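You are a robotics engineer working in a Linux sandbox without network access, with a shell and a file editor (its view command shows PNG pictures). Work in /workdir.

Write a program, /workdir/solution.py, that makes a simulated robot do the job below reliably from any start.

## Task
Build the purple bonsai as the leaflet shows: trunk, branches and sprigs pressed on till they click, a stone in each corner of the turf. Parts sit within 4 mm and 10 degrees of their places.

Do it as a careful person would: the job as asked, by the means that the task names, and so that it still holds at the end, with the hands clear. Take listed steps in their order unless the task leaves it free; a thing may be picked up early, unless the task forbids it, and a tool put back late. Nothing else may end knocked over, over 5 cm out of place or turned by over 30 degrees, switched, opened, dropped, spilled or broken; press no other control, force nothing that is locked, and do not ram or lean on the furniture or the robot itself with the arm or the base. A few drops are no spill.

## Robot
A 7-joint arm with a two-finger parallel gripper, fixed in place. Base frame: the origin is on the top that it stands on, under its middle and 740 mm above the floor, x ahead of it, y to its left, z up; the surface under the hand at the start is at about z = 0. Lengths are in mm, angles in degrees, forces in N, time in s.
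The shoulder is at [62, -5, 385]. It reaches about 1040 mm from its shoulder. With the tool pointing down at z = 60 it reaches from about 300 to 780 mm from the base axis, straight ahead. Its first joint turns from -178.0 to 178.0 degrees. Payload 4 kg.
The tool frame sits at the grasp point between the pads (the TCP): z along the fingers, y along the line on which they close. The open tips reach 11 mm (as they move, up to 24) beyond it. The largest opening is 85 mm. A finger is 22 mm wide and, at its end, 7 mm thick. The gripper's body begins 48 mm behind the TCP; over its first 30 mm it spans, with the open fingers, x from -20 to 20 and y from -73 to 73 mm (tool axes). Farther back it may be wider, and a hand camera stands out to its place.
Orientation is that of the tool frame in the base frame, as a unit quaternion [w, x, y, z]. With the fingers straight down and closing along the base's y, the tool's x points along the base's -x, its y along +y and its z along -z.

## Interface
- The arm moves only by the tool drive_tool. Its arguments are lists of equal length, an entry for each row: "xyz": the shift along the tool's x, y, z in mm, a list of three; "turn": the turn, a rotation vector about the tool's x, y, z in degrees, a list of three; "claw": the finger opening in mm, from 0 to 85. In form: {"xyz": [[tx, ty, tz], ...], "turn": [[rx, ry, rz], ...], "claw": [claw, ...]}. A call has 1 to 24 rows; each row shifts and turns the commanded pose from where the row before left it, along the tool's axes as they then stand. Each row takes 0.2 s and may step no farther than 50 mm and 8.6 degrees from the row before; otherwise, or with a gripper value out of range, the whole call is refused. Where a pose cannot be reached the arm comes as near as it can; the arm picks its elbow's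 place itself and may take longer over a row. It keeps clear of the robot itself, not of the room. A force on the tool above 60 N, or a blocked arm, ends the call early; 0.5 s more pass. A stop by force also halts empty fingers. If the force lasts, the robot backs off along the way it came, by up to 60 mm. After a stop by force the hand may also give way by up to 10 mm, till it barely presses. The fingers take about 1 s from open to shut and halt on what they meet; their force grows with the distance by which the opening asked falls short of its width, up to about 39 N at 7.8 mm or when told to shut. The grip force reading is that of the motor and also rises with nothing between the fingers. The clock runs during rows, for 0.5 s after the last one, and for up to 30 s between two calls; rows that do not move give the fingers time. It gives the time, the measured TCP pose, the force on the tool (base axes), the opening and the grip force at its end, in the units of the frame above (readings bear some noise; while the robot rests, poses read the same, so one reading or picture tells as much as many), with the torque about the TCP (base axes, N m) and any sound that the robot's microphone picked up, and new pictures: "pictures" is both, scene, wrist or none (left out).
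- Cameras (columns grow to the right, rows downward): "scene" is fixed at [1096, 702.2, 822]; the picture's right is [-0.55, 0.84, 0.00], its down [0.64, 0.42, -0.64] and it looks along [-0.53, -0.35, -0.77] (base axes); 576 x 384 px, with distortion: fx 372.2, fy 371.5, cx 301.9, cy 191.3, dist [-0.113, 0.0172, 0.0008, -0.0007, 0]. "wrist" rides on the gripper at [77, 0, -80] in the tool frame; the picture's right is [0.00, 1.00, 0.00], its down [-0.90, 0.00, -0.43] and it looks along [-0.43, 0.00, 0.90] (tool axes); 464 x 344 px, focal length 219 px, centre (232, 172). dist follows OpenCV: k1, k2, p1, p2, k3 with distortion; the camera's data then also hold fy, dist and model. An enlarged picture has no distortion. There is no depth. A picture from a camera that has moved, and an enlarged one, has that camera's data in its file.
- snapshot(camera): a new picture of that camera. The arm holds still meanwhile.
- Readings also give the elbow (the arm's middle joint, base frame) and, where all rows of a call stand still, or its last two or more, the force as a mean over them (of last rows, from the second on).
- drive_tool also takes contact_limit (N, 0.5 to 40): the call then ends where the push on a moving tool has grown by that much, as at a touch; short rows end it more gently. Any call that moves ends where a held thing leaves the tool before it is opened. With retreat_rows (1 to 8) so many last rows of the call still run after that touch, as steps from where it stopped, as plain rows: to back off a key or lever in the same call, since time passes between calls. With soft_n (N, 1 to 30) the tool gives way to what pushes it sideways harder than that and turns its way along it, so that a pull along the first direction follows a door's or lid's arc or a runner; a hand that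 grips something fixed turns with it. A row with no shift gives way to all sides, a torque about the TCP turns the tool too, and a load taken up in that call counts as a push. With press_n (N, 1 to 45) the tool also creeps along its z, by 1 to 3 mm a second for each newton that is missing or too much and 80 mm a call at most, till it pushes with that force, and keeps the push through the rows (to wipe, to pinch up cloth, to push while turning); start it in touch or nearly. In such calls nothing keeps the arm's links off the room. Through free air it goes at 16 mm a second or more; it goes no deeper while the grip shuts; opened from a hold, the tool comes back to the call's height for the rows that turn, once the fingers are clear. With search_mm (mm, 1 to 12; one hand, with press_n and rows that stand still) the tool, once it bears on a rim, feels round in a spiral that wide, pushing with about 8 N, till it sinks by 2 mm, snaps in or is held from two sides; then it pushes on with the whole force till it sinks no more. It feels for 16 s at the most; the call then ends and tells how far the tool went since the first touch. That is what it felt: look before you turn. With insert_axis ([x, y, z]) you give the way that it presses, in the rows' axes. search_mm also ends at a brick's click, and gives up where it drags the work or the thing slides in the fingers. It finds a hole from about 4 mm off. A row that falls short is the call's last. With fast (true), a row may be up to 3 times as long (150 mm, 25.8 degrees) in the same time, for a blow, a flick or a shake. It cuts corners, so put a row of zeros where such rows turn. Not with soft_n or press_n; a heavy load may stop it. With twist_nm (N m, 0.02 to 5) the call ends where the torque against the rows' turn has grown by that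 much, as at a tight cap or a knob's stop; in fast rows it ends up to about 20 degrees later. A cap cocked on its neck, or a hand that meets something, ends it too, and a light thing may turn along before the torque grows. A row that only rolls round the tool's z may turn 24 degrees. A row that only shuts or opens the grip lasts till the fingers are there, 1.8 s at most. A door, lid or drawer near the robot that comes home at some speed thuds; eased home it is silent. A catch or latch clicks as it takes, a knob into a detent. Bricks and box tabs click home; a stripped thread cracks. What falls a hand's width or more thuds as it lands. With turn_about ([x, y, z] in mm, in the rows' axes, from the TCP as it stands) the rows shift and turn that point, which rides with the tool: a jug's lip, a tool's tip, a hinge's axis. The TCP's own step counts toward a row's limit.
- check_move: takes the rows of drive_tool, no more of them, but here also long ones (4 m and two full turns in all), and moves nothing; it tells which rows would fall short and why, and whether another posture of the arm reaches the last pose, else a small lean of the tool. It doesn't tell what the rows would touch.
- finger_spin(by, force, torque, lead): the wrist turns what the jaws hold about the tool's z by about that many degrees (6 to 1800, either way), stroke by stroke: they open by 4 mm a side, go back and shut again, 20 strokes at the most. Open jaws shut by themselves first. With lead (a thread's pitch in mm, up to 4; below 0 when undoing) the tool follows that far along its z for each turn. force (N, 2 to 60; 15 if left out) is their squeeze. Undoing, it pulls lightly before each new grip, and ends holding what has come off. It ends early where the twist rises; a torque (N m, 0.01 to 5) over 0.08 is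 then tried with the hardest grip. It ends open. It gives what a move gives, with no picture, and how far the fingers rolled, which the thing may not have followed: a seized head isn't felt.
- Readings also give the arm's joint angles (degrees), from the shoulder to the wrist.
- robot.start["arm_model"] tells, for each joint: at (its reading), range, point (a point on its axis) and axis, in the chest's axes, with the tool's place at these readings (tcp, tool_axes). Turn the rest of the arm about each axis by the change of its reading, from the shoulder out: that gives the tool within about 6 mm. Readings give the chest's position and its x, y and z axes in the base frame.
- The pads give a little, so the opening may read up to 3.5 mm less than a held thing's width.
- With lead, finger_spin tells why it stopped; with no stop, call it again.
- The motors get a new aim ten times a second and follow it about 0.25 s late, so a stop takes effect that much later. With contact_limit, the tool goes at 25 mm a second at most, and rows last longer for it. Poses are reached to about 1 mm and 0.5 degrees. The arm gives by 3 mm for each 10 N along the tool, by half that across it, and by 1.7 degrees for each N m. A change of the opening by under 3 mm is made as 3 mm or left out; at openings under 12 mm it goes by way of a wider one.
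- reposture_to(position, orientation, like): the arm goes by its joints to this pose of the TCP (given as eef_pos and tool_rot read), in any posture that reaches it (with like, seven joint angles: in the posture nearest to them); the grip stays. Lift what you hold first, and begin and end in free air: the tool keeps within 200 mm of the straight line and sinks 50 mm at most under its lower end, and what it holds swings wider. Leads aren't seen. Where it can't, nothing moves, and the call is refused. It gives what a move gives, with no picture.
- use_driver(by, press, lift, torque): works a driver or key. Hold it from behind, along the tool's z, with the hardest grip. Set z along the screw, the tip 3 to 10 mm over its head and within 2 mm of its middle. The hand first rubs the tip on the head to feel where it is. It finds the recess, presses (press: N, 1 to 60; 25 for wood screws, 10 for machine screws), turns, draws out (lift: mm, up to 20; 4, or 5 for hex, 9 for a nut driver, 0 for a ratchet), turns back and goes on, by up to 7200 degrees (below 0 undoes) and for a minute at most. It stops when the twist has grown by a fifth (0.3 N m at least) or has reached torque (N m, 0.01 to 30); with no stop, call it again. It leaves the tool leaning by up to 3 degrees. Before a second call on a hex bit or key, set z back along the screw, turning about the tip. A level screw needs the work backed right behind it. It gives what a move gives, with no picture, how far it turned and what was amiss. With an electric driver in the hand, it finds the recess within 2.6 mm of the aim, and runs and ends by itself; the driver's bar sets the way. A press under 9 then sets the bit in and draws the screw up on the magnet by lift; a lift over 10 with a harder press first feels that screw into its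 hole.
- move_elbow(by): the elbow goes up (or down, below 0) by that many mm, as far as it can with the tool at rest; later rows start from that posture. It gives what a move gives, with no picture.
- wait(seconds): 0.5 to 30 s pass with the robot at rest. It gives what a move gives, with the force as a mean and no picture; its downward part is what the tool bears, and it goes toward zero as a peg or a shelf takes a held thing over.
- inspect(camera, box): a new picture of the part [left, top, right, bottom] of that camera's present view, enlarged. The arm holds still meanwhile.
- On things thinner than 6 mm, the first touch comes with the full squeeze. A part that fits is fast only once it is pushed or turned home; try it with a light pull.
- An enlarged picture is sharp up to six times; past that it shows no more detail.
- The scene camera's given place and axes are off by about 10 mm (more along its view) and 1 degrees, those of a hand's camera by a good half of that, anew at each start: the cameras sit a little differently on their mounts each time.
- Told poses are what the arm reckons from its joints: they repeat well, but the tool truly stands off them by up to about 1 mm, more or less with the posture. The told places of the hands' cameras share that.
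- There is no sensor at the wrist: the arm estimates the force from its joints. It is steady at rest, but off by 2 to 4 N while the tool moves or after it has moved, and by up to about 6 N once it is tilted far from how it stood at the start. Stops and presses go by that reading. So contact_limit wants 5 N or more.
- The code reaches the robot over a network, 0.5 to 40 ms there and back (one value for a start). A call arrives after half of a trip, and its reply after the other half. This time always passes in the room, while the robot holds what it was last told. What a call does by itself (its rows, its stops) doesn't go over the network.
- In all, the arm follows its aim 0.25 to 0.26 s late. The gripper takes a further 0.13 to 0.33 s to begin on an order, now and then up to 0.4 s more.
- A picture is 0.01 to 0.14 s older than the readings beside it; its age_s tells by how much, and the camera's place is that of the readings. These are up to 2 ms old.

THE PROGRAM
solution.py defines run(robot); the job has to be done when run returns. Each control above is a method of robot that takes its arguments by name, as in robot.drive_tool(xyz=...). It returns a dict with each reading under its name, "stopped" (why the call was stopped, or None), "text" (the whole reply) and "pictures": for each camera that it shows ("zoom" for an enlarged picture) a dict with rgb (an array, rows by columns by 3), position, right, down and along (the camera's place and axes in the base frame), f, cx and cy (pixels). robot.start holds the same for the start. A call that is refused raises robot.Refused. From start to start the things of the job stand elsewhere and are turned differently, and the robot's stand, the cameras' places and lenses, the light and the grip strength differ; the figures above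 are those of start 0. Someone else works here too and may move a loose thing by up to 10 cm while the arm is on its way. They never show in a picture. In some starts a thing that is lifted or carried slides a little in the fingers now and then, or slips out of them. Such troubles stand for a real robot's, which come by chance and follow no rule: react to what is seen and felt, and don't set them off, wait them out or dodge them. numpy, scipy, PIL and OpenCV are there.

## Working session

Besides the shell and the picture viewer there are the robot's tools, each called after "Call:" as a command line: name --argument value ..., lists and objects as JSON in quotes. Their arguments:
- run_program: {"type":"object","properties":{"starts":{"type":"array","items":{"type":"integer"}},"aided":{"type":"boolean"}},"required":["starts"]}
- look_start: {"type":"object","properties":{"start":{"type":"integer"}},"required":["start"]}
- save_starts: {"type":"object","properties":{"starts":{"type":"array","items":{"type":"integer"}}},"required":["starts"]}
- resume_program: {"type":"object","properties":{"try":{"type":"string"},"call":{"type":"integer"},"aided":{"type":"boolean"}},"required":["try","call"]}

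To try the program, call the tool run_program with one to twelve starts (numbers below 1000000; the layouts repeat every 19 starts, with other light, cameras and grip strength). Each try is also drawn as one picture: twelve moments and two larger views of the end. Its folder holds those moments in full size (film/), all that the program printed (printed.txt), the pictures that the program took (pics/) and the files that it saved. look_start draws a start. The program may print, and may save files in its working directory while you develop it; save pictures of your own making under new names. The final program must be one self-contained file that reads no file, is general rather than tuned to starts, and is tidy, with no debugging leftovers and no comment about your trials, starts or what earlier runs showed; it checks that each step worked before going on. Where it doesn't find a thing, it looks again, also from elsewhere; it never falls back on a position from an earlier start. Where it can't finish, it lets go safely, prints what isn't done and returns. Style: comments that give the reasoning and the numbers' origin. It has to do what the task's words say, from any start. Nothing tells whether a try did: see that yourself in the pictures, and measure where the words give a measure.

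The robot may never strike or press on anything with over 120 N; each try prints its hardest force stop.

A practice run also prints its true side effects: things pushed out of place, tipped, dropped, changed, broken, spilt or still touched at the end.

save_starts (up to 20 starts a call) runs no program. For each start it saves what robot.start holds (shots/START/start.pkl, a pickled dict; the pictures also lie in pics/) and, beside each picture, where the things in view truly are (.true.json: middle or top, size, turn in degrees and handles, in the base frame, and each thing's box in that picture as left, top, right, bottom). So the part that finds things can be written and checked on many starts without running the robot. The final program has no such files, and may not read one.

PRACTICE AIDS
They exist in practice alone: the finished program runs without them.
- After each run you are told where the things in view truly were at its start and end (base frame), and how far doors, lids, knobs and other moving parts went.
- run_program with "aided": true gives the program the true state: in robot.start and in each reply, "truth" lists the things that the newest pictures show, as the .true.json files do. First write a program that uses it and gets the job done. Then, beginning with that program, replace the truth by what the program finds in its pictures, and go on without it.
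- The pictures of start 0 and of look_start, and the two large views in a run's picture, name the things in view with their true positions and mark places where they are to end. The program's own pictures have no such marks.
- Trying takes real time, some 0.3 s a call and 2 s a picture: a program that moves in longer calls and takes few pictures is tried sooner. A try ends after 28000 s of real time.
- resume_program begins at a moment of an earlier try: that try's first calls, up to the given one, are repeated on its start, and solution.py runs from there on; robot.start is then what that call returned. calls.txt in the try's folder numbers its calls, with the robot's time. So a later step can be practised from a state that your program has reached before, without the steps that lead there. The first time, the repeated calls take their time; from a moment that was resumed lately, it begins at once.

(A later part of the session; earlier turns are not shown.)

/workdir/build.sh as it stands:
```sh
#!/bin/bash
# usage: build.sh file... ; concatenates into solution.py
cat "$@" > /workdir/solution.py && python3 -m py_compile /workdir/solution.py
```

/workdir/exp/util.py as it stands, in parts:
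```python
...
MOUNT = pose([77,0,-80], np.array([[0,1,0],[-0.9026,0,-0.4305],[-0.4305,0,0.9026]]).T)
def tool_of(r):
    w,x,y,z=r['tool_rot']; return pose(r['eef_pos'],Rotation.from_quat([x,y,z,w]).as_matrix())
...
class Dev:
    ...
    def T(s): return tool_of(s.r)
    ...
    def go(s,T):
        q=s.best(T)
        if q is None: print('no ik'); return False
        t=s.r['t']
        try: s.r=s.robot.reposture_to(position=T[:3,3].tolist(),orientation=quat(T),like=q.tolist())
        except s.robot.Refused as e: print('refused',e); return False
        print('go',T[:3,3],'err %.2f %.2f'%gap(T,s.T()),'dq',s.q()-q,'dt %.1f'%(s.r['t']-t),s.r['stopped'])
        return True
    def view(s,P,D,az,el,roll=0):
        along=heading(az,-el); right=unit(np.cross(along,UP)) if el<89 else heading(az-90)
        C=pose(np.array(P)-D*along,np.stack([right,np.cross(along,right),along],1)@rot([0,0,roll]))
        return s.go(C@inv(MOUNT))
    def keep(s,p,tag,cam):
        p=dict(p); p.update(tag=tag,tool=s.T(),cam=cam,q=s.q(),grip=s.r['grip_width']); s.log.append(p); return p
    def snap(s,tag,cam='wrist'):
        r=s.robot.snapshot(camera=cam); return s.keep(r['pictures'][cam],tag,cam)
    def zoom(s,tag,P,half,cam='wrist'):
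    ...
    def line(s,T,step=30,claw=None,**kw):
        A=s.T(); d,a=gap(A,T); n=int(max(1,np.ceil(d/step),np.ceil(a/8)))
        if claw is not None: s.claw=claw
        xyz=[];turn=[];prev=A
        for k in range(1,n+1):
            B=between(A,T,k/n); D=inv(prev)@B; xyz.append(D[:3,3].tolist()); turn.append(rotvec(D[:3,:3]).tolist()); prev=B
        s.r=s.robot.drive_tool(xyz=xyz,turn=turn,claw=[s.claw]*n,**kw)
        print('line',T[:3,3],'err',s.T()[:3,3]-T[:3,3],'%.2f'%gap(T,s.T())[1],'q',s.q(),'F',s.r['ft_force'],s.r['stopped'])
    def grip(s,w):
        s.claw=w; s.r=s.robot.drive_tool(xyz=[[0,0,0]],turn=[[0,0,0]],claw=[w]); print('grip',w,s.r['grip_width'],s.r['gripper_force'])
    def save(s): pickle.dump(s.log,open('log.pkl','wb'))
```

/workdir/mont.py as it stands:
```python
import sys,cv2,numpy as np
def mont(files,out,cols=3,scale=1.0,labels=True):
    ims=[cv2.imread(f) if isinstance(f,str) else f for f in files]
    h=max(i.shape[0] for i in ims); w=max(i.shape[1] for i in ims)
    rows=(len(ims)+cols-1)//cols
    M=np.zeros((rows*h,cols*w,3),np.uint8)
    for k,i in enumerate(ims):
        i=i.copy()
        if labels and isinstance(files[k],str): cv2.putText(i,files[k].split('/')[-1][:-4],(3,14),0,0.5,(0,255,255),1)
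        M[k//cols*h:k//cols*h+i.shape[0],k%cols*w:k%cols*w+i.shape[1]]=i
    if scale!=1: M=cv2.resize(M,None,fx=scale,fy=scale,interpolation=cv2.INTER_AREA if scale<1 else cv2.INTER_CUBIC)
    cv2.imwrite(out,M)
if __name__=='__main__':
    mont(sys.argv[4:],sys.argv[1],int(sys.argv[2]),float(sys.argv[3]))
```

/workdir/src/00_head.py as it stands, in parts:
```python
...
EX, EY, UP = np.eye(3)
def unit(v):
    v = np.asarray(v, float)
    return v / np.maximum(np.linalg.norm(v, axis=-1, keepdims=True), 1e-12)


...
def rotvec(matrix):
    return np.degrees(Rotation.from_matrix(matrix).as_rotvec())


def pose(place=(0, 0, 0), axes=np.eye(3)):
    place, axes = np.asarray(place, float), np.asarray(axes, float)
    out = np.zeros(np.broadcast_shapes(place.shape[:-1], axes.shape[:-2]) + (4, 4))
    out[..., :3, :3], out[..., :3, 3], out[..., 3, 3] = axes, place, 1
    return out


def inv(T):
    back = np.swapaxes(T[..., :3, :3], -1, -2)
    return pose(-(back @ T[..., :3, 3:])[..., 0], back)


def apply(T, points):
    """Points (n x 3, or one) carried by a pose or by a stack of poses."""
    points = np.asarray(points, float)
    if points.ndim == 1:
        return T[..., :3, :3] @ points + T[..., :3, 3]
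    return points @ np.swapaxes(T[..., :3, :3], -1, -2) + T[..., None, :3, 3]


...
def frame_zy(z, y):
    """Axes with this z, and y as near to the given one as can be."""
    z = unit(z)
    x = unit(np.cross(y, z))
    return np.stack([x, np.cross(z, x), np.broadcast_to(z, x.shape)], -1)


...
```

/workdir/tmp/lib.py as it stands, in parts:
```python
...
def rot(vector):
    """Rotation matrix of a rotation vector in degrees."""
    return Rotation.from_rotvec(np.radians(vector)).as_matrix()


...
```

```bash
cd /workdir; R=$(ls -d runs/* | tail -1); echo $R; ls $R; cat $R/printed.txt | cut -c1-150
```

```text
runs/004_start0
calls.txt
film
film.png
log.pkl
pics
printed.txt
solution.py
line [518.6 131.6 365.4] err [-0.9  0.4 -0.5] 0.23 q [  50.2   32.    57.1   83.8  -27.    78.7 -172. ] F [0.3, 0.6, 0.1] None
t: 1.9
eef_pos: [517.7, 132.0, 364.9]
tool_rot: [0.0, 0.001, 1.0, -0.001]
ft_force: [0.3, 0.6, 0.1]
moment: [-0.11, 0.06, -0.02]
grip_width: 85.0
gripper_force: 0.1
joint angles: [50.2, 32.0, 57.1, 83.8, -27.0, 78.7, -172.0]
elbow: [212.0, 170.0, 739.0]
joints allow a turn about the tool's z of: [30.0, -360.0]
chest position: [-0.0, -0.1, 384.8]
chest axes: [[1.0, 0.0, 0.0], [0.0, 1.0, 0.0], [0.0, 0.0, 1.0]]
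go [497.1 228.  264.6] err 0.73 0.17 dq [-1.6 -0.5 -2.5 -0.2  3.3 -0.8 -3.4] dt 10.9 None
go [542.  207.1 264.6] err 0.50 0.37 dq [ 1.4  0.4  2.4  0.1 -1.1  0.8  0.5] dt 5.7 None
go [518.  272.9 264.6] err 0.11 0.16 dq [ 1.1  0.   2.1  0.  -1.3 -0.4  0.9] dt 13.3 None
no ik
go [413.7 337.6 225.7] err 0.40 0.08 dq [ 0.2 -0.2  0.4  0.1 -0.3 -0.3  0.2] dt 2.4 None
go [506.1 104.4 238.4] err 8.34 0.71 dq [ 0.7 -0.4 -0.3  0.1  0.   0.2 -0.3] dt 11.2 None
no ik
no ik
go [726.6 183.6 141.8] err 251.08 67.94 dq [-35.3 -26.7  -0.8  -0.7 115.4  11.8 -29.6] dt 1.1 the arm was blocked; the commanded pose is now the measu
go [778.9 197.6 202.5] err 0.57 0.31 dq [ 1.   0.   1.3 -0.1  0.9  0.1 -1.7] dt 6.6 None
go [744.2 291.7 155.8] err 0.45 0.24 dq [-0.1 -0.1 -0.2  0.2  0.2  0.  -0.3] dt 5.0 None
go [807.8 115.7 181.1] err 0.66 0.32 dq [-0.7  0.2 -1.2 -0.2  1.1 -0.4 -0.1] dt 6.5 None
go [844.9 215.3 233.3] err 0.67 0.20 dq [ 0.3  0.1  1.  -0.2 -1.   0.3  0.6] dt 7.1 None
no ik
no ik
no ik
no ik
go [725.6 329.6 136.8] err 0.26 0.27 dq [ 0.5 -0.2  0.9  0.1  0.   0.6 -0.8] dt 6.5 None
go [777.9 343.6 197.5] err 0.37 0.19 dq [ 1.6  0.   2.7 -0.   2.   1.3 -3.8] dt 3.5 None
go [743.2 437.7 150.8] err 0.58 0.24 dq [-0.5 -0.4 -2.3  1.2  2.6 -0.2 -1. ] dt 3.7 None
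go [806.8 261.7 176.1] err 0.56 0.29 dq [-0.9 -0.1 -1.9  0.1  1.  -1.5  0.2] dt 6.5 None
go [843.9 361.3 228.3] err 0.09 0.26 dq [ 0.2  0.1  2.9 -0.5 -3.   0.4  0.6] dt 7.9 None
no ik
no ik
no ik
no ik
go [573.6  92.6 114.8] err 0.65 0.52 dq [-0.  -0.2  0.1  0.1  0.2  0.3  0.3] dt 9.7 None
go [625.9 106.6 175.5] err 0.39 0.38 dq [-0.9  0.1 -0.8  0.1  0.3 -0.3  0.5] dt 4.3 None
go [591.2 200.7 128.8] err 0.74 0.14 dq [ 0.3  0.1  0.5 -0.  -0.2  0.4 -0.1] dt 5.0 None
go [654.8  24.7 154.1] err 44.93 23.78 dq [ 11.1  -7.    6.8  14.  -36.6   9.5  21.5] dt 7.6 the arm was blocked (forearm on something outside); the c
go [691.9 124.3 206.3] err 0.39 0.12 dq [-0.2 -0.  -0.3  0.1  0.4 -0.2 -0.3] dt 4.2 None
go [654.3 269.5 128.8] err 0.85 0.15 dq [ 0.6 -0.2  2.4  0.1 -2.3 -0.8  0.5] dt 7.6 None
no ik
no ik
go [439.6 352.6 117.8] err 0.27 0.21 dq [ 1.9 -0.   2.3  0.3 -0.1 -2.  -1.8] dt 15.2 None
go [491.9 366.6 178.5] err 0.66 0.36 dq [-0.4  0.1 -0.6  0.2 -0.2  0.8  0.4] dt 3.6 None
go [457.2 460.7 131.8] err 0.56 0.35 dq [ 1.2 -0.1  2.6  0.3 -2.  -1.6  0.9] dt 16.3 None
go [520.8 284.7 157.1] err 0.49 0.37 dq [-1.  -0.2 -1.7  0.1 -0.8  1.3  1.2] dt 9.2 None
go [557.9 384.3 209.3] err 0.60 0.15 dq [-0.3 -0.  -0.3  0.1  0.6 -0.1 -0.5] dt 5.2 None
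no ik
no ik
go [630.9 304.7 187.5] err 0.23 0.23 dq [ 1.5 -0.1  3.6 -0.  -2.8 -1.2  1. ] dt 7.8 None
no ik
t: 195.5
eef_pos: [630.9, 304.5, 187.4]
tool_rot: [-0.316, 0.529, 0.756, 0.22]
ft_force: [0.4, 2.2, -3.2]
moment: [0.12, 0.22, 0.03]
grip_width: 85.0
gripper_force: 0.1
joint angles: [10.0, 65.0, 3.6, 54.9, 131.3, -78.1, -59.6]
elbow: [437.0, 61.0, 561.9]
chest position: [-0.0, -0.1, 384.8]
chest axes: [[1.0, 0.0, 0.0], [0.0, 1.0, 0.0], [0.0, 0.0, 1.0]]
hardest press of base, trunk or arm so far: 52 N
stops so far: 2
93.70010781288147
```

```bash
cd /workdir; python3 -c "
import pickle,sys
from mont import *
L=pickle.load(open('runs/004_start0/log.pkl','rb'))
print([(i,p['tag'],p['rgb'].shape[:2],round(p['f'])) for i,p in enumerate(L)])
mont([p['rgb'][...,::-1] for p in L[1:11]],'tmp/m.png',4,0.8)
mont([p['rgb'][...,::-1] for p in L[11:] if p['cam']=='wrist'],'tmp/m2.png',5,0.8)
"
```

```text
[(0, 'start', (384, 576), 372), (1, 'planter', (344, 464), 219), (2, 'planter', (344, 464), 1145), (3, 'planter', (344, 464), 219), (4, 'planter', (344, 464), 1145), (5, 'planter', (344, 464), 219), (6, 'planter', (344, 464), 1147), (7, 'planter', (344, 464), 219), (8, 'planter', (344, 464), 1223), (9, 'planter', (344, 464), 219), (10, 'planter', (344, 464), 1217), (11, 'long', (344, 464), 956), (12, 'long', (344, 464), 767), (13, 'long', (344, 464), 768), (14, 'long', (344, 464), 768), (15, 'long', (344, 464), 765), (16, 'long', (384, 576), 2463), (17, 'trunk', (344, 464), 525), (18, 'trunk', (344, 464), 524), (19, 'trunk', (344, 464), 526), (20, 'trunk', (344, 464), 526), (21, 'trunk', (344, 464), 525), (22, 'trunk', (384, 576), 1594), (23, 'forked', (344, 464), 860), (24, 'forked', (344, 464), 861), (25, 'forked', (344, 464), 858), (26, 'forked', (344, 464), 790), (27, 'forked',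 (344, 464), 859), (28, 'forked', (344, 464), 862), (29, 'forked', (384, 576), 3255), (30, 'short', (344, 464), 832), (31, 'short', (344, 464), 831), (32, 'short', (344, 464), 830), (33, 'short', (344, 464), 830), (34, 'short', (344, 464), 832), (35, 'short', (344, 464), 831), (36, 'short', (384, 576), 3137)]
```

View /workdir/tmp/m.png

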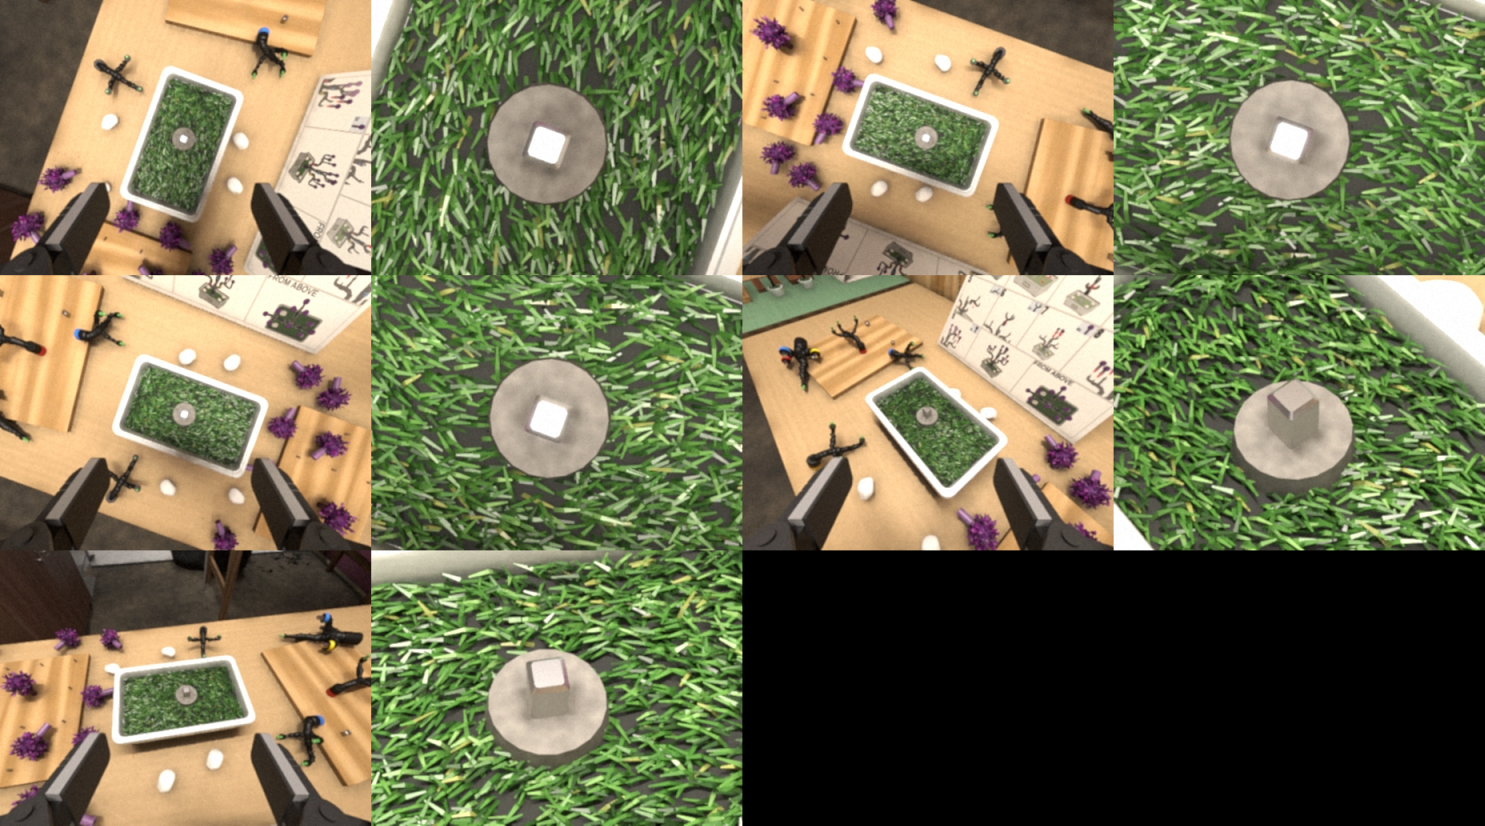

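View /workdir/tmp/m2.png

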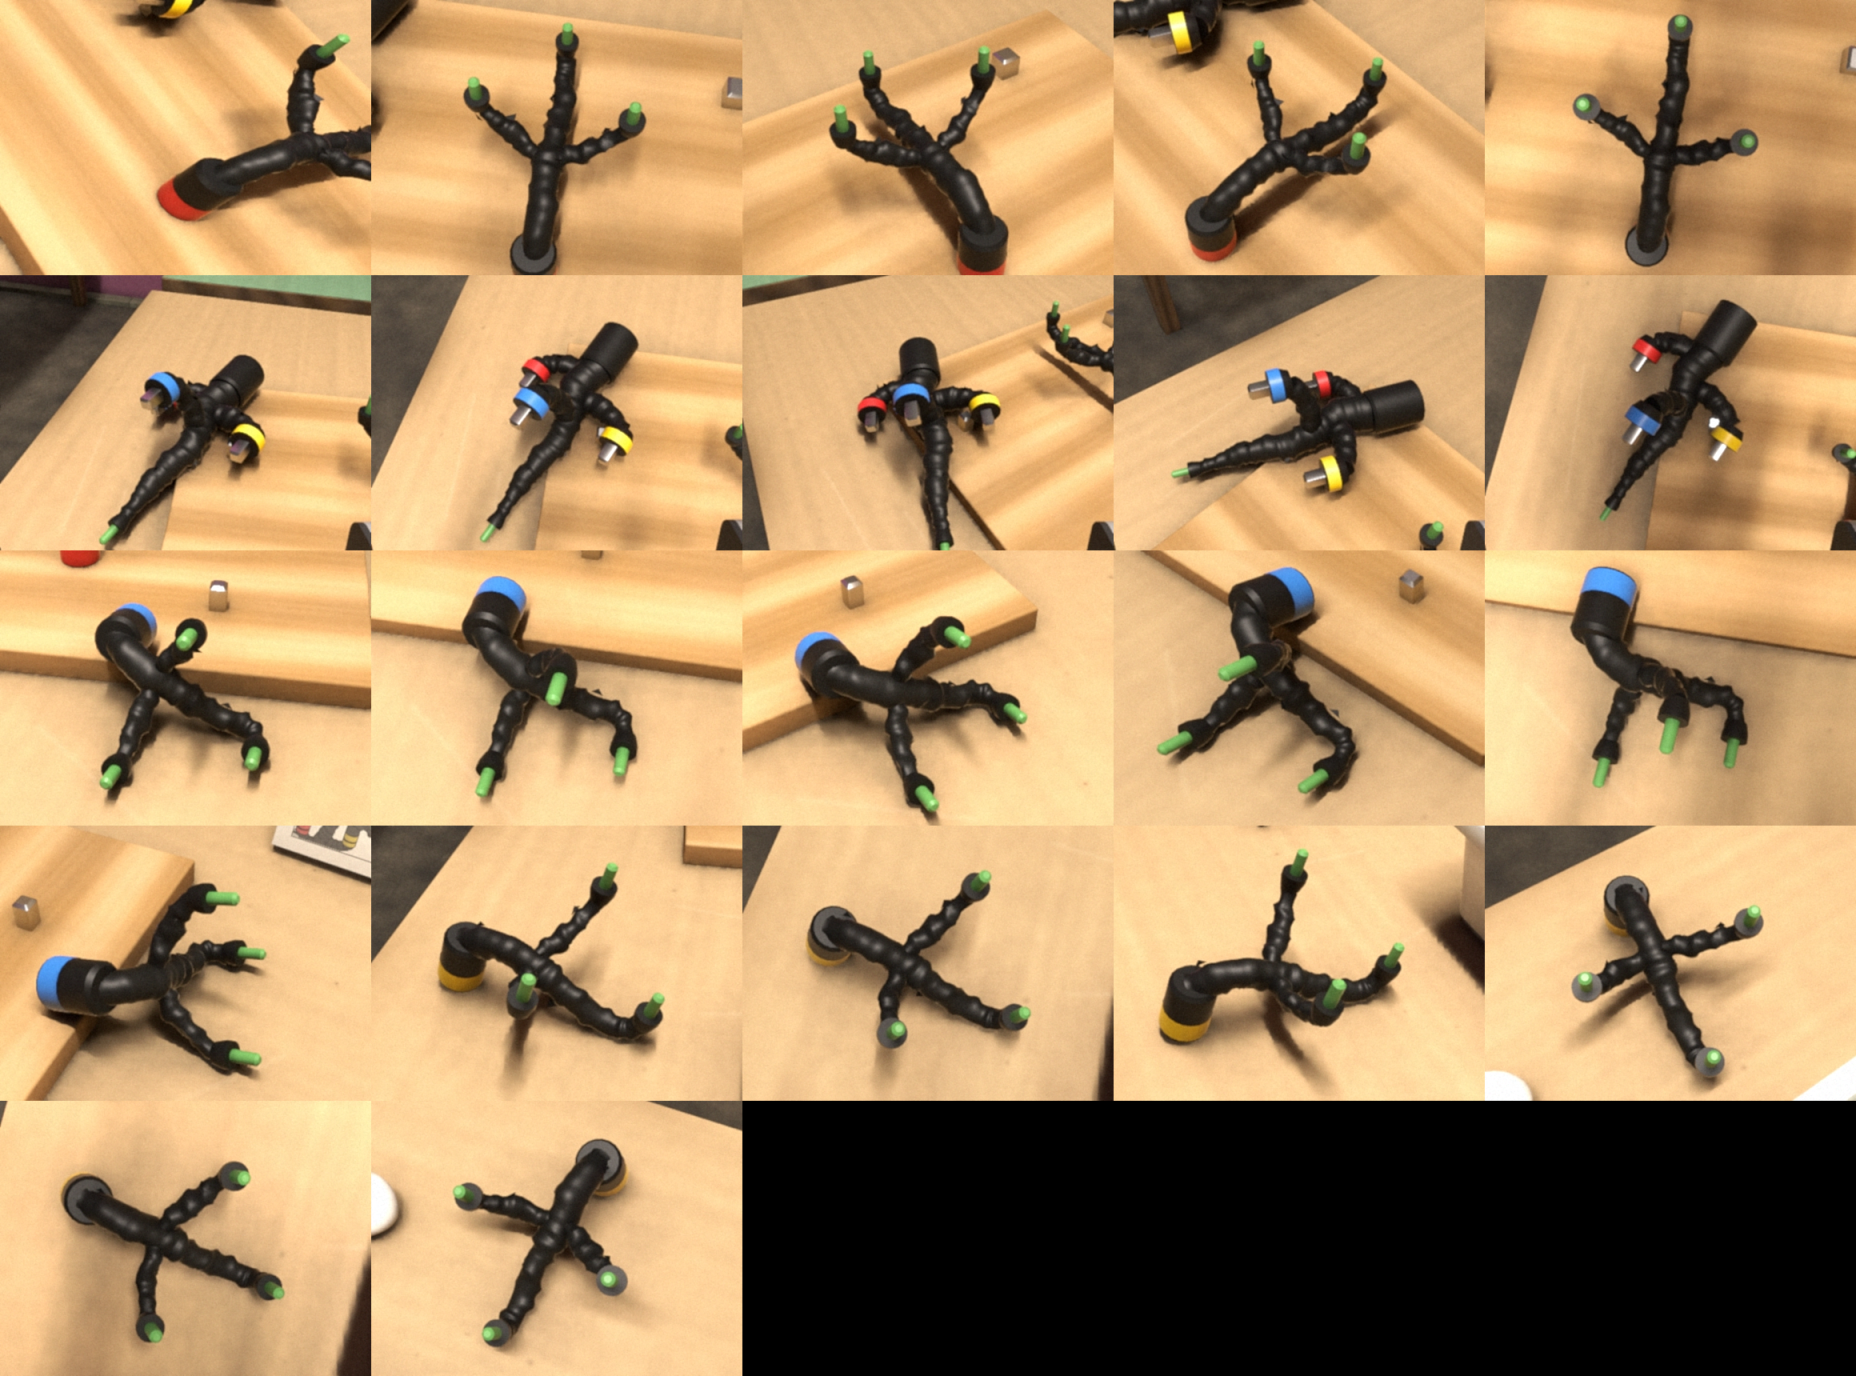

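```bash
cd /workdir
cat > tmp/warp.py <<'E'
import sys; sys.path.insert(0,'/workdir/tmp'); sys.path.insert(0,'/workdir')
from lib import *
import pickle
from mont import mont
def proj(p,P):
    R=np.stack([p['right'],p['down'],p['along']],1); c=(P-p['position'])@R
    x=c[...,0]/c[...,2]; y=c[...,1]/c[...,2]
    if 'dist' in p:
        k1,k2,p1,p2,k3=p['dist']; r2=x*x+y*y; g=1+k1*r2+k2*r2*r2+k3*r2**3
        x,y=x*g+2*p1*x*y+p2*(r2+2*x*x),y*g+p1*(r2+2*y*y)+2*p2*x*y
    return np.stack([p['f']*x+p['cx'],p.get('fy',p['f'])*y+p['cy']],-1)
def warp(p,z=0,yaw=0,res=2.5):
    X,Y=np.meshgrid(np.arange(-300,1400,res),np.arange(600,-400,-res))
    P=np.stack([X,Y,X*0+z],-1)@rot([0,0,yaw]).T
    uv=proj(p,P).astype(np.float32)-0.5
    im=cv2.remap(p['rgb'][...,::-1],uv[...,0],uv[...,1],cv2.INTER_LINEAR)
    for x in range(-200,1400,200): cv2.line(im,(int((x+300)/res),0),(int((x+300)/res),2000),(255,255,0),1); cv2.putText(im,str(x),(int((x+300)/res),12),0,.4,(0,255,255))
    for y in range(-200,600,200): cv2.line(im,(0,int((600-y)/res)),(2000,int((600-y)/res)),(255,255,0),1); cv2.putText(im,str(y),(0,int((600-y)/res)),0,.4,(0,255,255))
    return im
if __name__=='__main__':
    ims=[]
    for s,yaw in [(0,0),(4,0),(7,0),(10,0),(9,0),(3,-45),(5,-50),(6,-45),(18,40)]:
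        p=pickle.load(open(f'/workdir/shots/{s}/start.pkl','rb'))['pictures']['scene']; im=warp(p,0,yaw); cv2.putText(im,f'{s} {yaw}',(30,390),0,.7,(0,0,255),2); ims.append(im)
    mont(ims,'/workdir/tmp/m.png',3,0.9)
E
python3 tmp/warp.py
```

```text
(no output)
```

View /workdir/tmp/m.png

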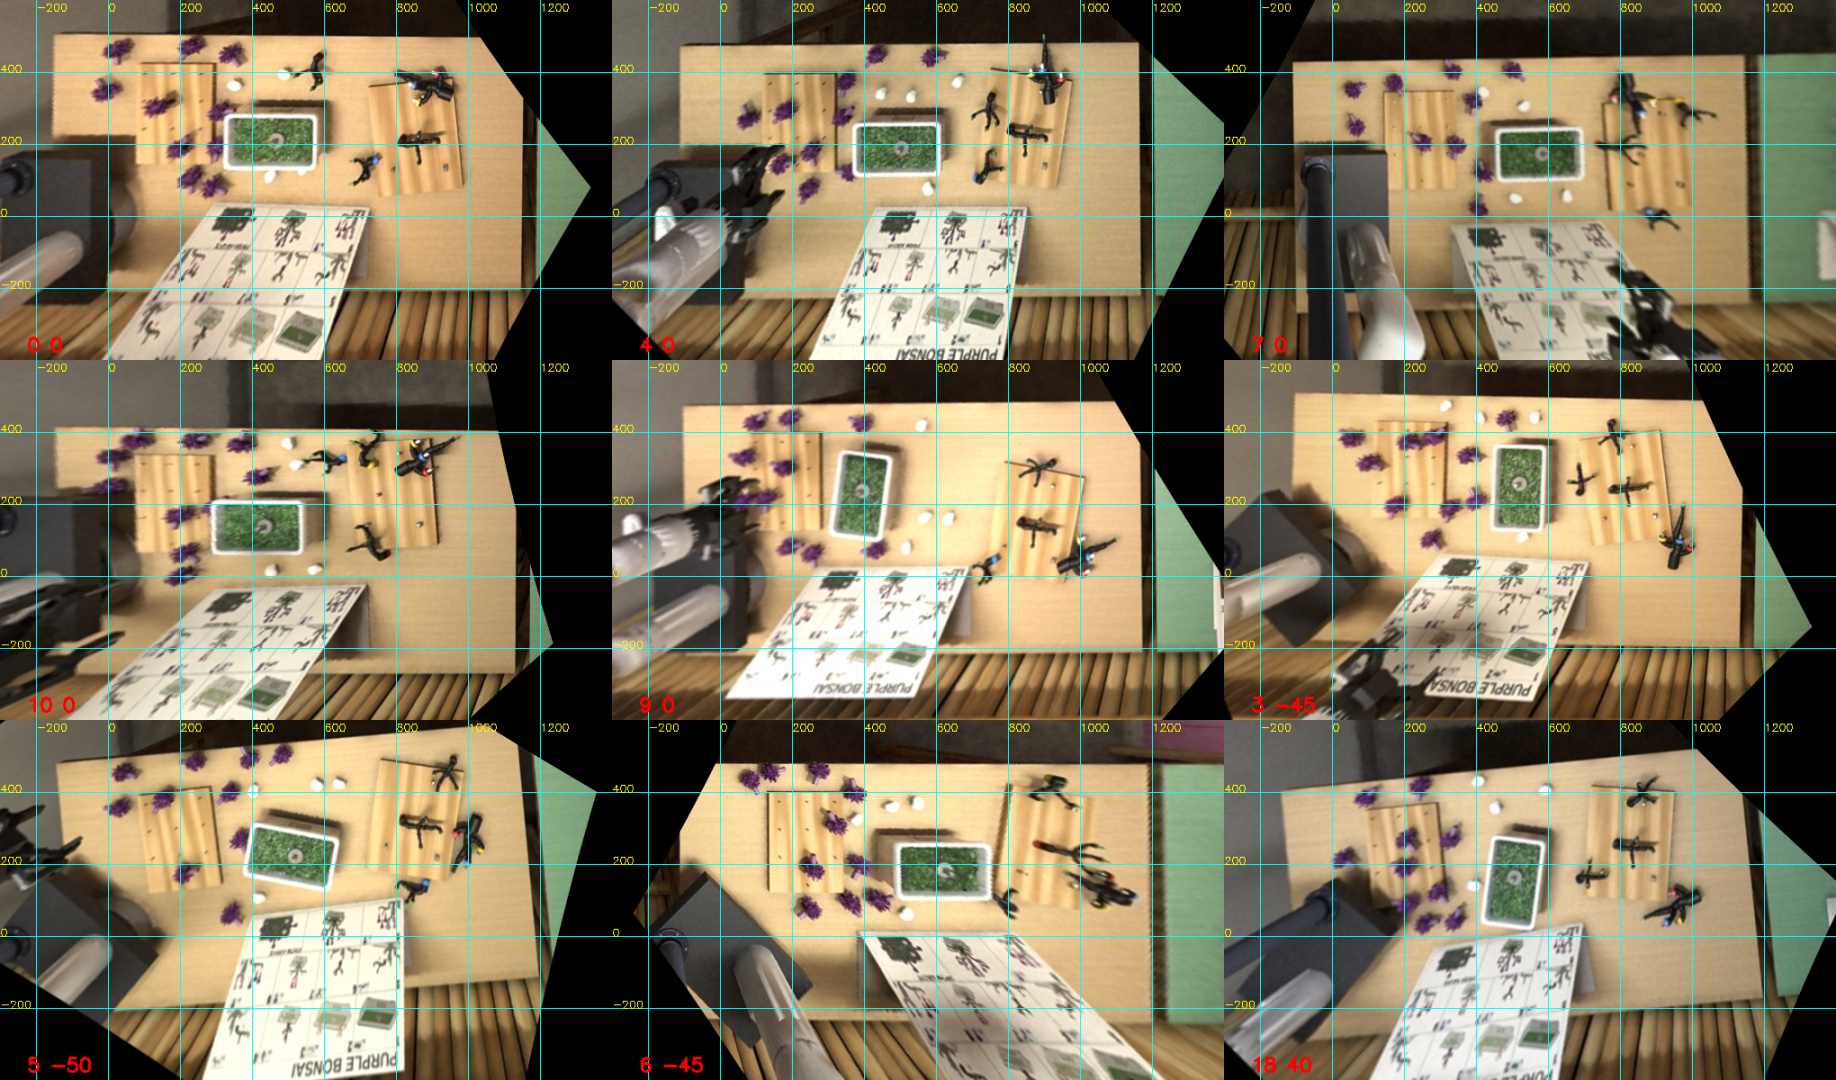

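```bash
cd /workdir; cat src/00_head.py src/10_kin.py exp/util.py > tmp/lib.py; cat > tmp/t1.py <<'E'
import sys; sys.path.insert(0,'/workdir/tmp')
from lib import *
np.set_printoptions(precision=2)
def cam(p): return pose(p['position'],Rotation.from_matrix(np.stack([p['right'],p['down'],p['along']],1)).as_matrix())
L=pickle.load(open('runs/004_start0/log.pkl','rb'))
D=np.array([np.r_[(M:=inv(p['tool'])@cam(p))[:3,3],rotvec(MOUNT[:3,:3].T@M[:3,:3])] for p in L if p['cam']=='wrist'])
print(D.mean(0),D.std(0))
D=[]
for s in list(range(23))+[57]:
    d=pickle.load(open(f'shots/{s}/start.pkl','rb')); M=inv(tool_of(d))@cam(d['pictures']['wrist']); D.append(np.r_[M[:3,3],rotvec(MOUNT[:3,:3].T@M[:3,:3])])
D=np.array(D); print(D.mean(0),D.std(0)); print(D[:4],D[-1])
# bundle adjust
V=[p for p in L[1:11]]
sift=cv2.SIFT_create(1500)
F=[sift.detectAndCompute(cv2.cvtColor(p['rgb'],cv2.COLOR_RGB2GRAY),None) for p in V]
def rays(p,uv,C): 
    d=np.c_[(uv-[p['cx'],p['cy']])/p['f'],np.ones(len(uv))]; return unit(d@C[:3,:3].T)
pairs=[]
for i in range(len(V)):
  for j in range(i+1,len(V)):
    if (i-j)%2: continue
    m=cv2.BFMatcher().knnMatch(F[i][1],F[j][1],k=2); m=[a for a,b in m if a.distance<.75*b.distance]
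    if len(m)<10: continue
    a=np.array([F[i][0][x.queryIdx].pt for x in m])+.5; b=np.array([F[j][0][x.trainIdx].pt for x in m])+.5
    pairs.append((i,j,a,b)); 
print([(i,j,len(a)) for i,j,a,b in pairs])
E
python3 tmp/t1.py
```

```text
[ 77.18  -0.81 -79.77  -0.02  -0.    -0.05] [0.49 0.5  0.62 0.05 0.05 0.05]
[ 77.1    0.1  -79.75   0.01   0.     0.  ] [0.86 0.77 1.11 0.06 0.04 0.06]
[[ 76.9    1.01 -79.8    0.    -0.    -0.11]
 [ 76.1    0.95 -79.9    0.02   0.02   0.04]
 [ 75.8    0.15 -80.1    0.03  -0.02  -0.05]
 [ 77.3   -1.2  -80.    -0.05   0.01   0.08]] [ 75.8   -1.05 -76.7    0.11  -0.05   0.02]
[(0, 2, 199), (0, 4, 188), (0, 6, 98), (0, 8, 36), (1, 3, 541), (1, 5, 557), (1, 7, 15), (1, 9, 15), (2, 4, 262), (2, 6, 33), (2, 8, 27), (3, 5, 727), (3, 7, 20), (3, 9, 22), (4, 6, 68), (4, 8, 33), (5, 7, 23), (5, 9, 23), (6, 8, 35)]
```

```bash
cd /workdir; cat > exp/e2.py <<'E'
def camp(p): return pose(p['position'],Rotation.from_matrix(np.stack([p['right'],p['down'],p['along']],1)).as_matrix())
def run(robot):
    d=Dev(robot); t0=time.time()
    d.keep(robot.start['pictures']['scene'],'start','scene')
    def cmp(tag,T=None):
        p=d.snap(tag); C=camp(p)@inv(MOUNT)
        print(tag,'eef',d.r['eef_pos'],'cam-eef',C[:3,3]-d.T()[:3,3], '' if T is None else ('cam-cmd',C[:3,3]-T[:3,3]))
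    cmp('s'); d.r=robot.wait(seconds=0.5); cmp('w')
    T=pose([560,300,250],frame_zy([0,0,-1],[0,1,0])); d.go(T); cmp('go',T); d.r=robot.wait(seconds=0.5); cmp('w',T); d.r=robot.wait(seconds=2); cmp('w',T)
    for k in range(3):
        d.r=robot.drive_tool(xyz=[[0.3,0,0]],turn=[[0,0,0]],claw=[85]); T=T@pose([0.3,0,0]); cmp('0.3',T)
    d.r=robot.drive_tool(xyz=[[0,40,0]],turn=[[0,0,0]],claw=[85]); T=T@pose([0,40,0]); cmp('40',T); d.r=robot.wait(seconds=0.5); cmp('w',T)
    d.r=robot.drive_tool(xyz=[[0,-40,0],[0,0,0],[0,0,0]],turn=[[0,0,0]]*3,claw=[85]*3); T=T@pose([0,-40,0]); cmp('-40',T); d.r=robot.wait(seconds=0.5); cmp('w',T)
    # gripper seen from the scene camera
    S=np.array(robot.start['pictures']['scene']['position']); P=np.array([700,330,230.])
    v=unit(P-S); side=unit(np.cross(v,UP)); dn=np.cross(v,side)
    for name,y in (('front',side),('side',v)):
        z=unit(dn) if dn[2]<0 else -dn
        z=-unit(side) if False else z
        T=pose(P,frame_zy(unit([0.35,0.1,-1]),y))
        if not d.go(T): continue
        for w in (85,45,15,0) if name=='front' else (45,):
            d.grip(w); d.zoom('hand',apply(d.T(),[0,0,-50]),110,'scene'); d.zoom('hand',apply(d.T(),[0,0,-170]),150,'scene')
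    d.view([700,300,0],330,15,88)
    for w in (85,60,45,20,0):
        d.grip(w); d.snap('fingers')
        for box in ([50,200,240,341],[224,200,414,341]):
            d.keep(robot.inspect(camera='wrist',box=box)['pictures']['zoom'],'fingers','wrist')
    d.grip(85)
    for az,el in [(40,88),(0,45),(40,45),(-50,45),(-90,60)]:
        if d.view([379,436,21],200,az,el): d.zoom('sprig',[379,436,21],38)
    for az,el in [(50,88),(0,50),(-60,50),(-100,50)]:
        if d.view([220,317,44],200,az,el): d.zoom('sprig_up',[220,317,44],40)
    d.save(); print(time.time()-t0)
E
./build.sh src/00_head.py src/10_kin.py exp/util.py exp/e2.py
```

```text
(no output)
```

Call:
run_program --starts '[19]'

```text
start 19: the program ran to its end; ended at 67 s after 71 calls; force stops 0; side effects: none; picture: runs/005_start19/film.png
truly, at the start (base frame, mm): tree planter middle [520.0, 240.0, 41.0], turned 180.0 degrees; marble stone middle [475.0, 112.0, 10.0], turned 51.0 degrees; marble stone middle [510.0, 390.0, 10.0], turned -35.0 degrees; marble stone middle [563.0, 132.0, 10.0], turned 49.0 degrees; marble stone middle [377.0, 359.0, 10.0], turned -33.0 degrees; wrapped trunk middle [884.0, 372.0, 45.0], turned -109.0 degrees; long branch middle [885.0, 226.0, 50.0], turned -174.0 degrees; short branch middle [598.0, 395.0, 26.0], turned -100.0 degrees; forked branch middle [732.0, 135.0, 23.0], turned 127.0 degrees; round sprig middle [43.0, 350.0, 21.0], turned 30.0 degrees; round sprig middle [343.0, 189.0, 21.0], turned 171.0 degrees; round sprig middle [76.0, 444.0, 21.0], turned -176.0 degrees; round sprig middle [358.0, 291.0, 21.0], turned -80.0 degrees; round sprig middle [220.0, 317.0, 44.0], turned 180.0 degrees; round sprig middle [379.0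, 436.0, 21.0], turned -139.0 degrees; round sprig middle [263.0, 455.0, 21.0], turned 144.0 degrees
truly, at the end (base frame, mm): tree planter middle [520.0, 240.0, 41.0], turned 180.0 degrees; marble stone middle [475.0, 112.0, 10.0], turned 51.0 degrees; marble stone middle [510.0, 390.0, 10.0], turned -35.0 degrees; marble stone middle [563.0, 132.0, 10.0], turned 49.0 degrees; marble stone middle [377.0, 359.0, 10.0], turned -33.0 degrees; wrapped trunk middle [884.0, 372.0, 45.0], turned -109.0 degrees; long branch middle [885.0, 226.0, 50.0], turned -174.0 degrees; short branch middle [598.0, 395.0, 26.0], turned -100.0 degrees; forked branch middle [732.0, 135.0, 23.0], turned 127.0 degrees; round sprig middle [43.0, 350.0, 21.0], turned 30.0 degrees; round sprig middle [343.0, 189.0, 21.0], turned 171.0 degrees; round sprig middle [76.0, 444.0, 21.0], turned -176.0 degrees; round sprig middle [358.0, 291.0, 21.0], turned -80.0 degrees; round sprig middle [194.0, 283.0, 45.0], turned -179.0 degrees; round sprig middle [379.0, 436.0, 21.0], turned -139.0 degrees; round sprig middle [263.0, 455.0, 21.0], turned 144.0 degrees
s eef [282.9, 362.6, 364.4] cam-eef [-0.   1.1  0.4] 
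w eef [282.8, 362.7, 364.4] cam-eef [-0.1  1.1  0.2] 
go [560. 300. 250.] err 0.41 0.11 dq [-0.7  0.1 -1.6 -0.   1.4  0.  -1. ] dt 2.3 None
go eef [560.0, 299.9, 249.6] cam-eef [-0.1  1.1  0.1] ('cam-cmd', array([-0.1,  1. , -0.3]))
w eef [559.6, 300.0, 249.8] cam-eef [0.  1.1 0.1] ('cam-cmd', array([-0.4,  1.1, -0.1]))
w eef [559.6, 300.0, 249.7] cam-eef [0.  1.1 0.2] ('cam-cmd', array([-0.4,  1.1, -0.1]))
0.3 eef [559.6, 300.0, 249.7] cam-eef [0.  1.1 0.2] ('cam-cmd', array([-0.1,  1.1, -0.1]))
0.3 eef [559.6, 300.0, 249.7] cam-eef [0.  1.1 0.2] ('cam-cmd', array([ 0.2,  1.1, -0.1]))
0.3 eef [559.6, 300.0, 249.7] cam-eef [0.  1.1 0.2] ('cam-cmd', array([ 0.5,  1.1, -0.1]))
40 eef [559.3, 339.7, 250.2] cam-eef [-0.2  1.7  0.2] ('cam-cmd', array([-0. ,  1.4,  0.4]))
w eef [558.8, 339.9, 250.2] cam-eef [0.  1.2 0.2] ('cam-cmd', array([-0.3,  1.1,  0.4]))
-40 eef [559.0, 300.1, 250.5] cam-eef [0.2 1.2 0.1] ('cam-cmd', array([0.1, 1.3, 0.6]))
w eef [559.0, 300.2, 250.3] cam-eef [0.2 1.2 0.1] ('cam-cmd', array([0.1, 1.4, 0.4]))
go [700. 330. 230.] err 0.49 0.28 dq [-0.8  0.1 -1.8 -0.   2.3  0.1 -1.3] dt 1.8 None
grip 85 85.1 0.1
grip 45 45.2 0.0
grip 15 15.1 0.1
grip 0 0.0 29.7
go [700. 330. 230.] err 0.44 0.16 dq [ 1.  -0.1  2.2  0.2 -2.3 -0.1  1.5] dt 14.2 None
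grip 45 45.2 0.0
go [658.6 288.9 223.3] err 0.34 0.18 dq [-0.6  0.  -0.8  0.   0.9 -0.1 -0.5] dt 4.9 None
grip 85 85.1 0.1
grip 60 60.5 0.1
grip 45 45.2 0.1
grip 20 20.3 0.1
grip 0 0.0 29.6
grip 85 85.1 0.1
go [349.6 411.4 114.4] err 0.41 0.17 dq [ 0.2 -0.1  0.4  0.1  1.3  0.2 -1.5] dt 3.4 None
go [287.3 436.   63.1] err 0.34 0.30 dq [-0.2 -0.1 -0.3  0.4  0.5 -0.1 -0.1] dt 3.9 None
go [308.7 377.   63.1] err 2.28 0.84 dq [-0.1 -1.2  0.2  0.3  0.5  1.5  0.3] dt 3.7 None
no ik
no ik
no ik
refused it found no way there; nothing moved
go [176.2 392.9  94. ] err 0.37 0.31 dq [ 0.4 -0.2  0.9  0.3 -0.6  0.5  0.5] dt 6.5 None
no ik
44.994805335998535
```

```bash
cd /workdir; R=$(ls -d runs/* | tail -1); echo $R; head -32 $R/printed.txt | cut -c1-170; python3 -c "
import pickle,sys
from mont import *
L=pickle.load(open('$R/log.pkl','rb'))
mont([p['rgb'][...,::-1] for p in L if p['tag']=='hand'],'tmp/m.png',4,0.8)
mont([p['rgb'][...,::-1] for p in L if p['tag'] in('sprig','sprig_up')]+[p['rgb'][...,::-1] for p in L if p['tag']=='fingers'][::1][:12],'tmp/m2.png',5,0.75)
"
```

```text
runs/005_start19
s eef [282.9, 362.6, 364.4] cam-eef [-0.   1.1  0.4] 
w eef [282.8, 362.7, 364.4] cam-eef [-0.1  1.1  0.2] 
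go [560. 300. 250.] err 0.41 0.11 dq [-0.7  0.1 -1.6 -0.   1.4  0.  -1. ] dt 2.3 None
go eef [560.0, 299.9, 249.6] cam-eef [-0.1  1.1  0.1] ('cam-cmd', array([-0.1,  1. , -0.3]))
w eef [559.6, 300.0, 249.8] cam-eef [0.  1.1 0.1] ('cam-cmd', array([-0.4,  1.1, -0.1]))
w eef [559.6, 300.0, 249.7] cam-eef [0.  1.1 0.2] ('cam-cmd', array([-0.4,  1.1, -0.1]))
0.3 eef [559.6, 300.0, 249.7] cam-eef [0.  1.1 0.2] ('cam-cmd', array([-0.1,  1.1, -0.1]))
0.3 eef [559.6, 300.0, 249.7] cam-eef [0.  1.1 0.2] ('cam-cmd', array([ 0.2,  1.1, -0.1]))
0.3 eef [559.6, 300.0, 249.7] cam-eef [0.  1.1 0.2] ('cam-cmd', array([ 0.5,  1.1, -0.1]))
40 eef [559.3, 339.7, 250.2] cam-eef [-0.2  1.7  0.2] ('cam-cmd', array([-0. ,  1.4,  0.4]))
w eef [558.8, 339.9, 250.2] cam-eef [0.  1.2 0.2] ('cam-cmd', array([-0.3,  1.1,  0.4]))
-40 eef [559.0, 300.1, 250.5] cam-eef [0.2 1.2 0.1] ('cam-cmd', array([0.1, 1.3, 0.6]))
w eef [559.0, 300.2, 250.3] cam-eef [0.2 1.2 0.1] ('cam-cmd', array([0.1, 1.4, 0.4]))
go [700. 330. 230.] err 0.49 0.28 dq [-0.8  0.1 -1.8 -0.   2.3  0.1 -1.3] dt 1.8 None
grip 85 85.1 0.1
grip 45 45.2 0.0
grip 15 15.1 0.1
grip 0 0.0 29.7
go [700. 330. 230.] err 0.44 0.16 dq [ 1.  -0.1  2.2  0.2 -2.3 -0.1  1.5] dt 14.2 None
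grip 45 45.2 0.0
go [658.6 288.9 223.3] err 0.34 0.18 dq [-0.6  0.  -0.8  0.   0.9 -0.1 -0.5] dt 4.9 None
grip 85 85.1 0.1
grip 60 60.5 0.1
grip 45 45.2 0.1
grip 20 20.3 0.1
grip 0 0.0 29.6
grip 85 85.1 0.1
go [349.6 411.4 114.4] err 0.41 0.17 dq [ 0.2 -0.1  0.4  0.1  1.3  0.2 -1.5] dt 3.4 None
go [287.3 436.   63.1] err 0.34 0.30 dq [-0.2 -0.1 -0.3  0.4  0.5 -0.1 -0.1] dt 3.9 None
go [308.7 377.   63.1] err 2.28 0.84 dq [-0.1 -1.2  0.2  0.3  0.5  1.5  0.3] dt 3.7 None
no ik
no ik
```

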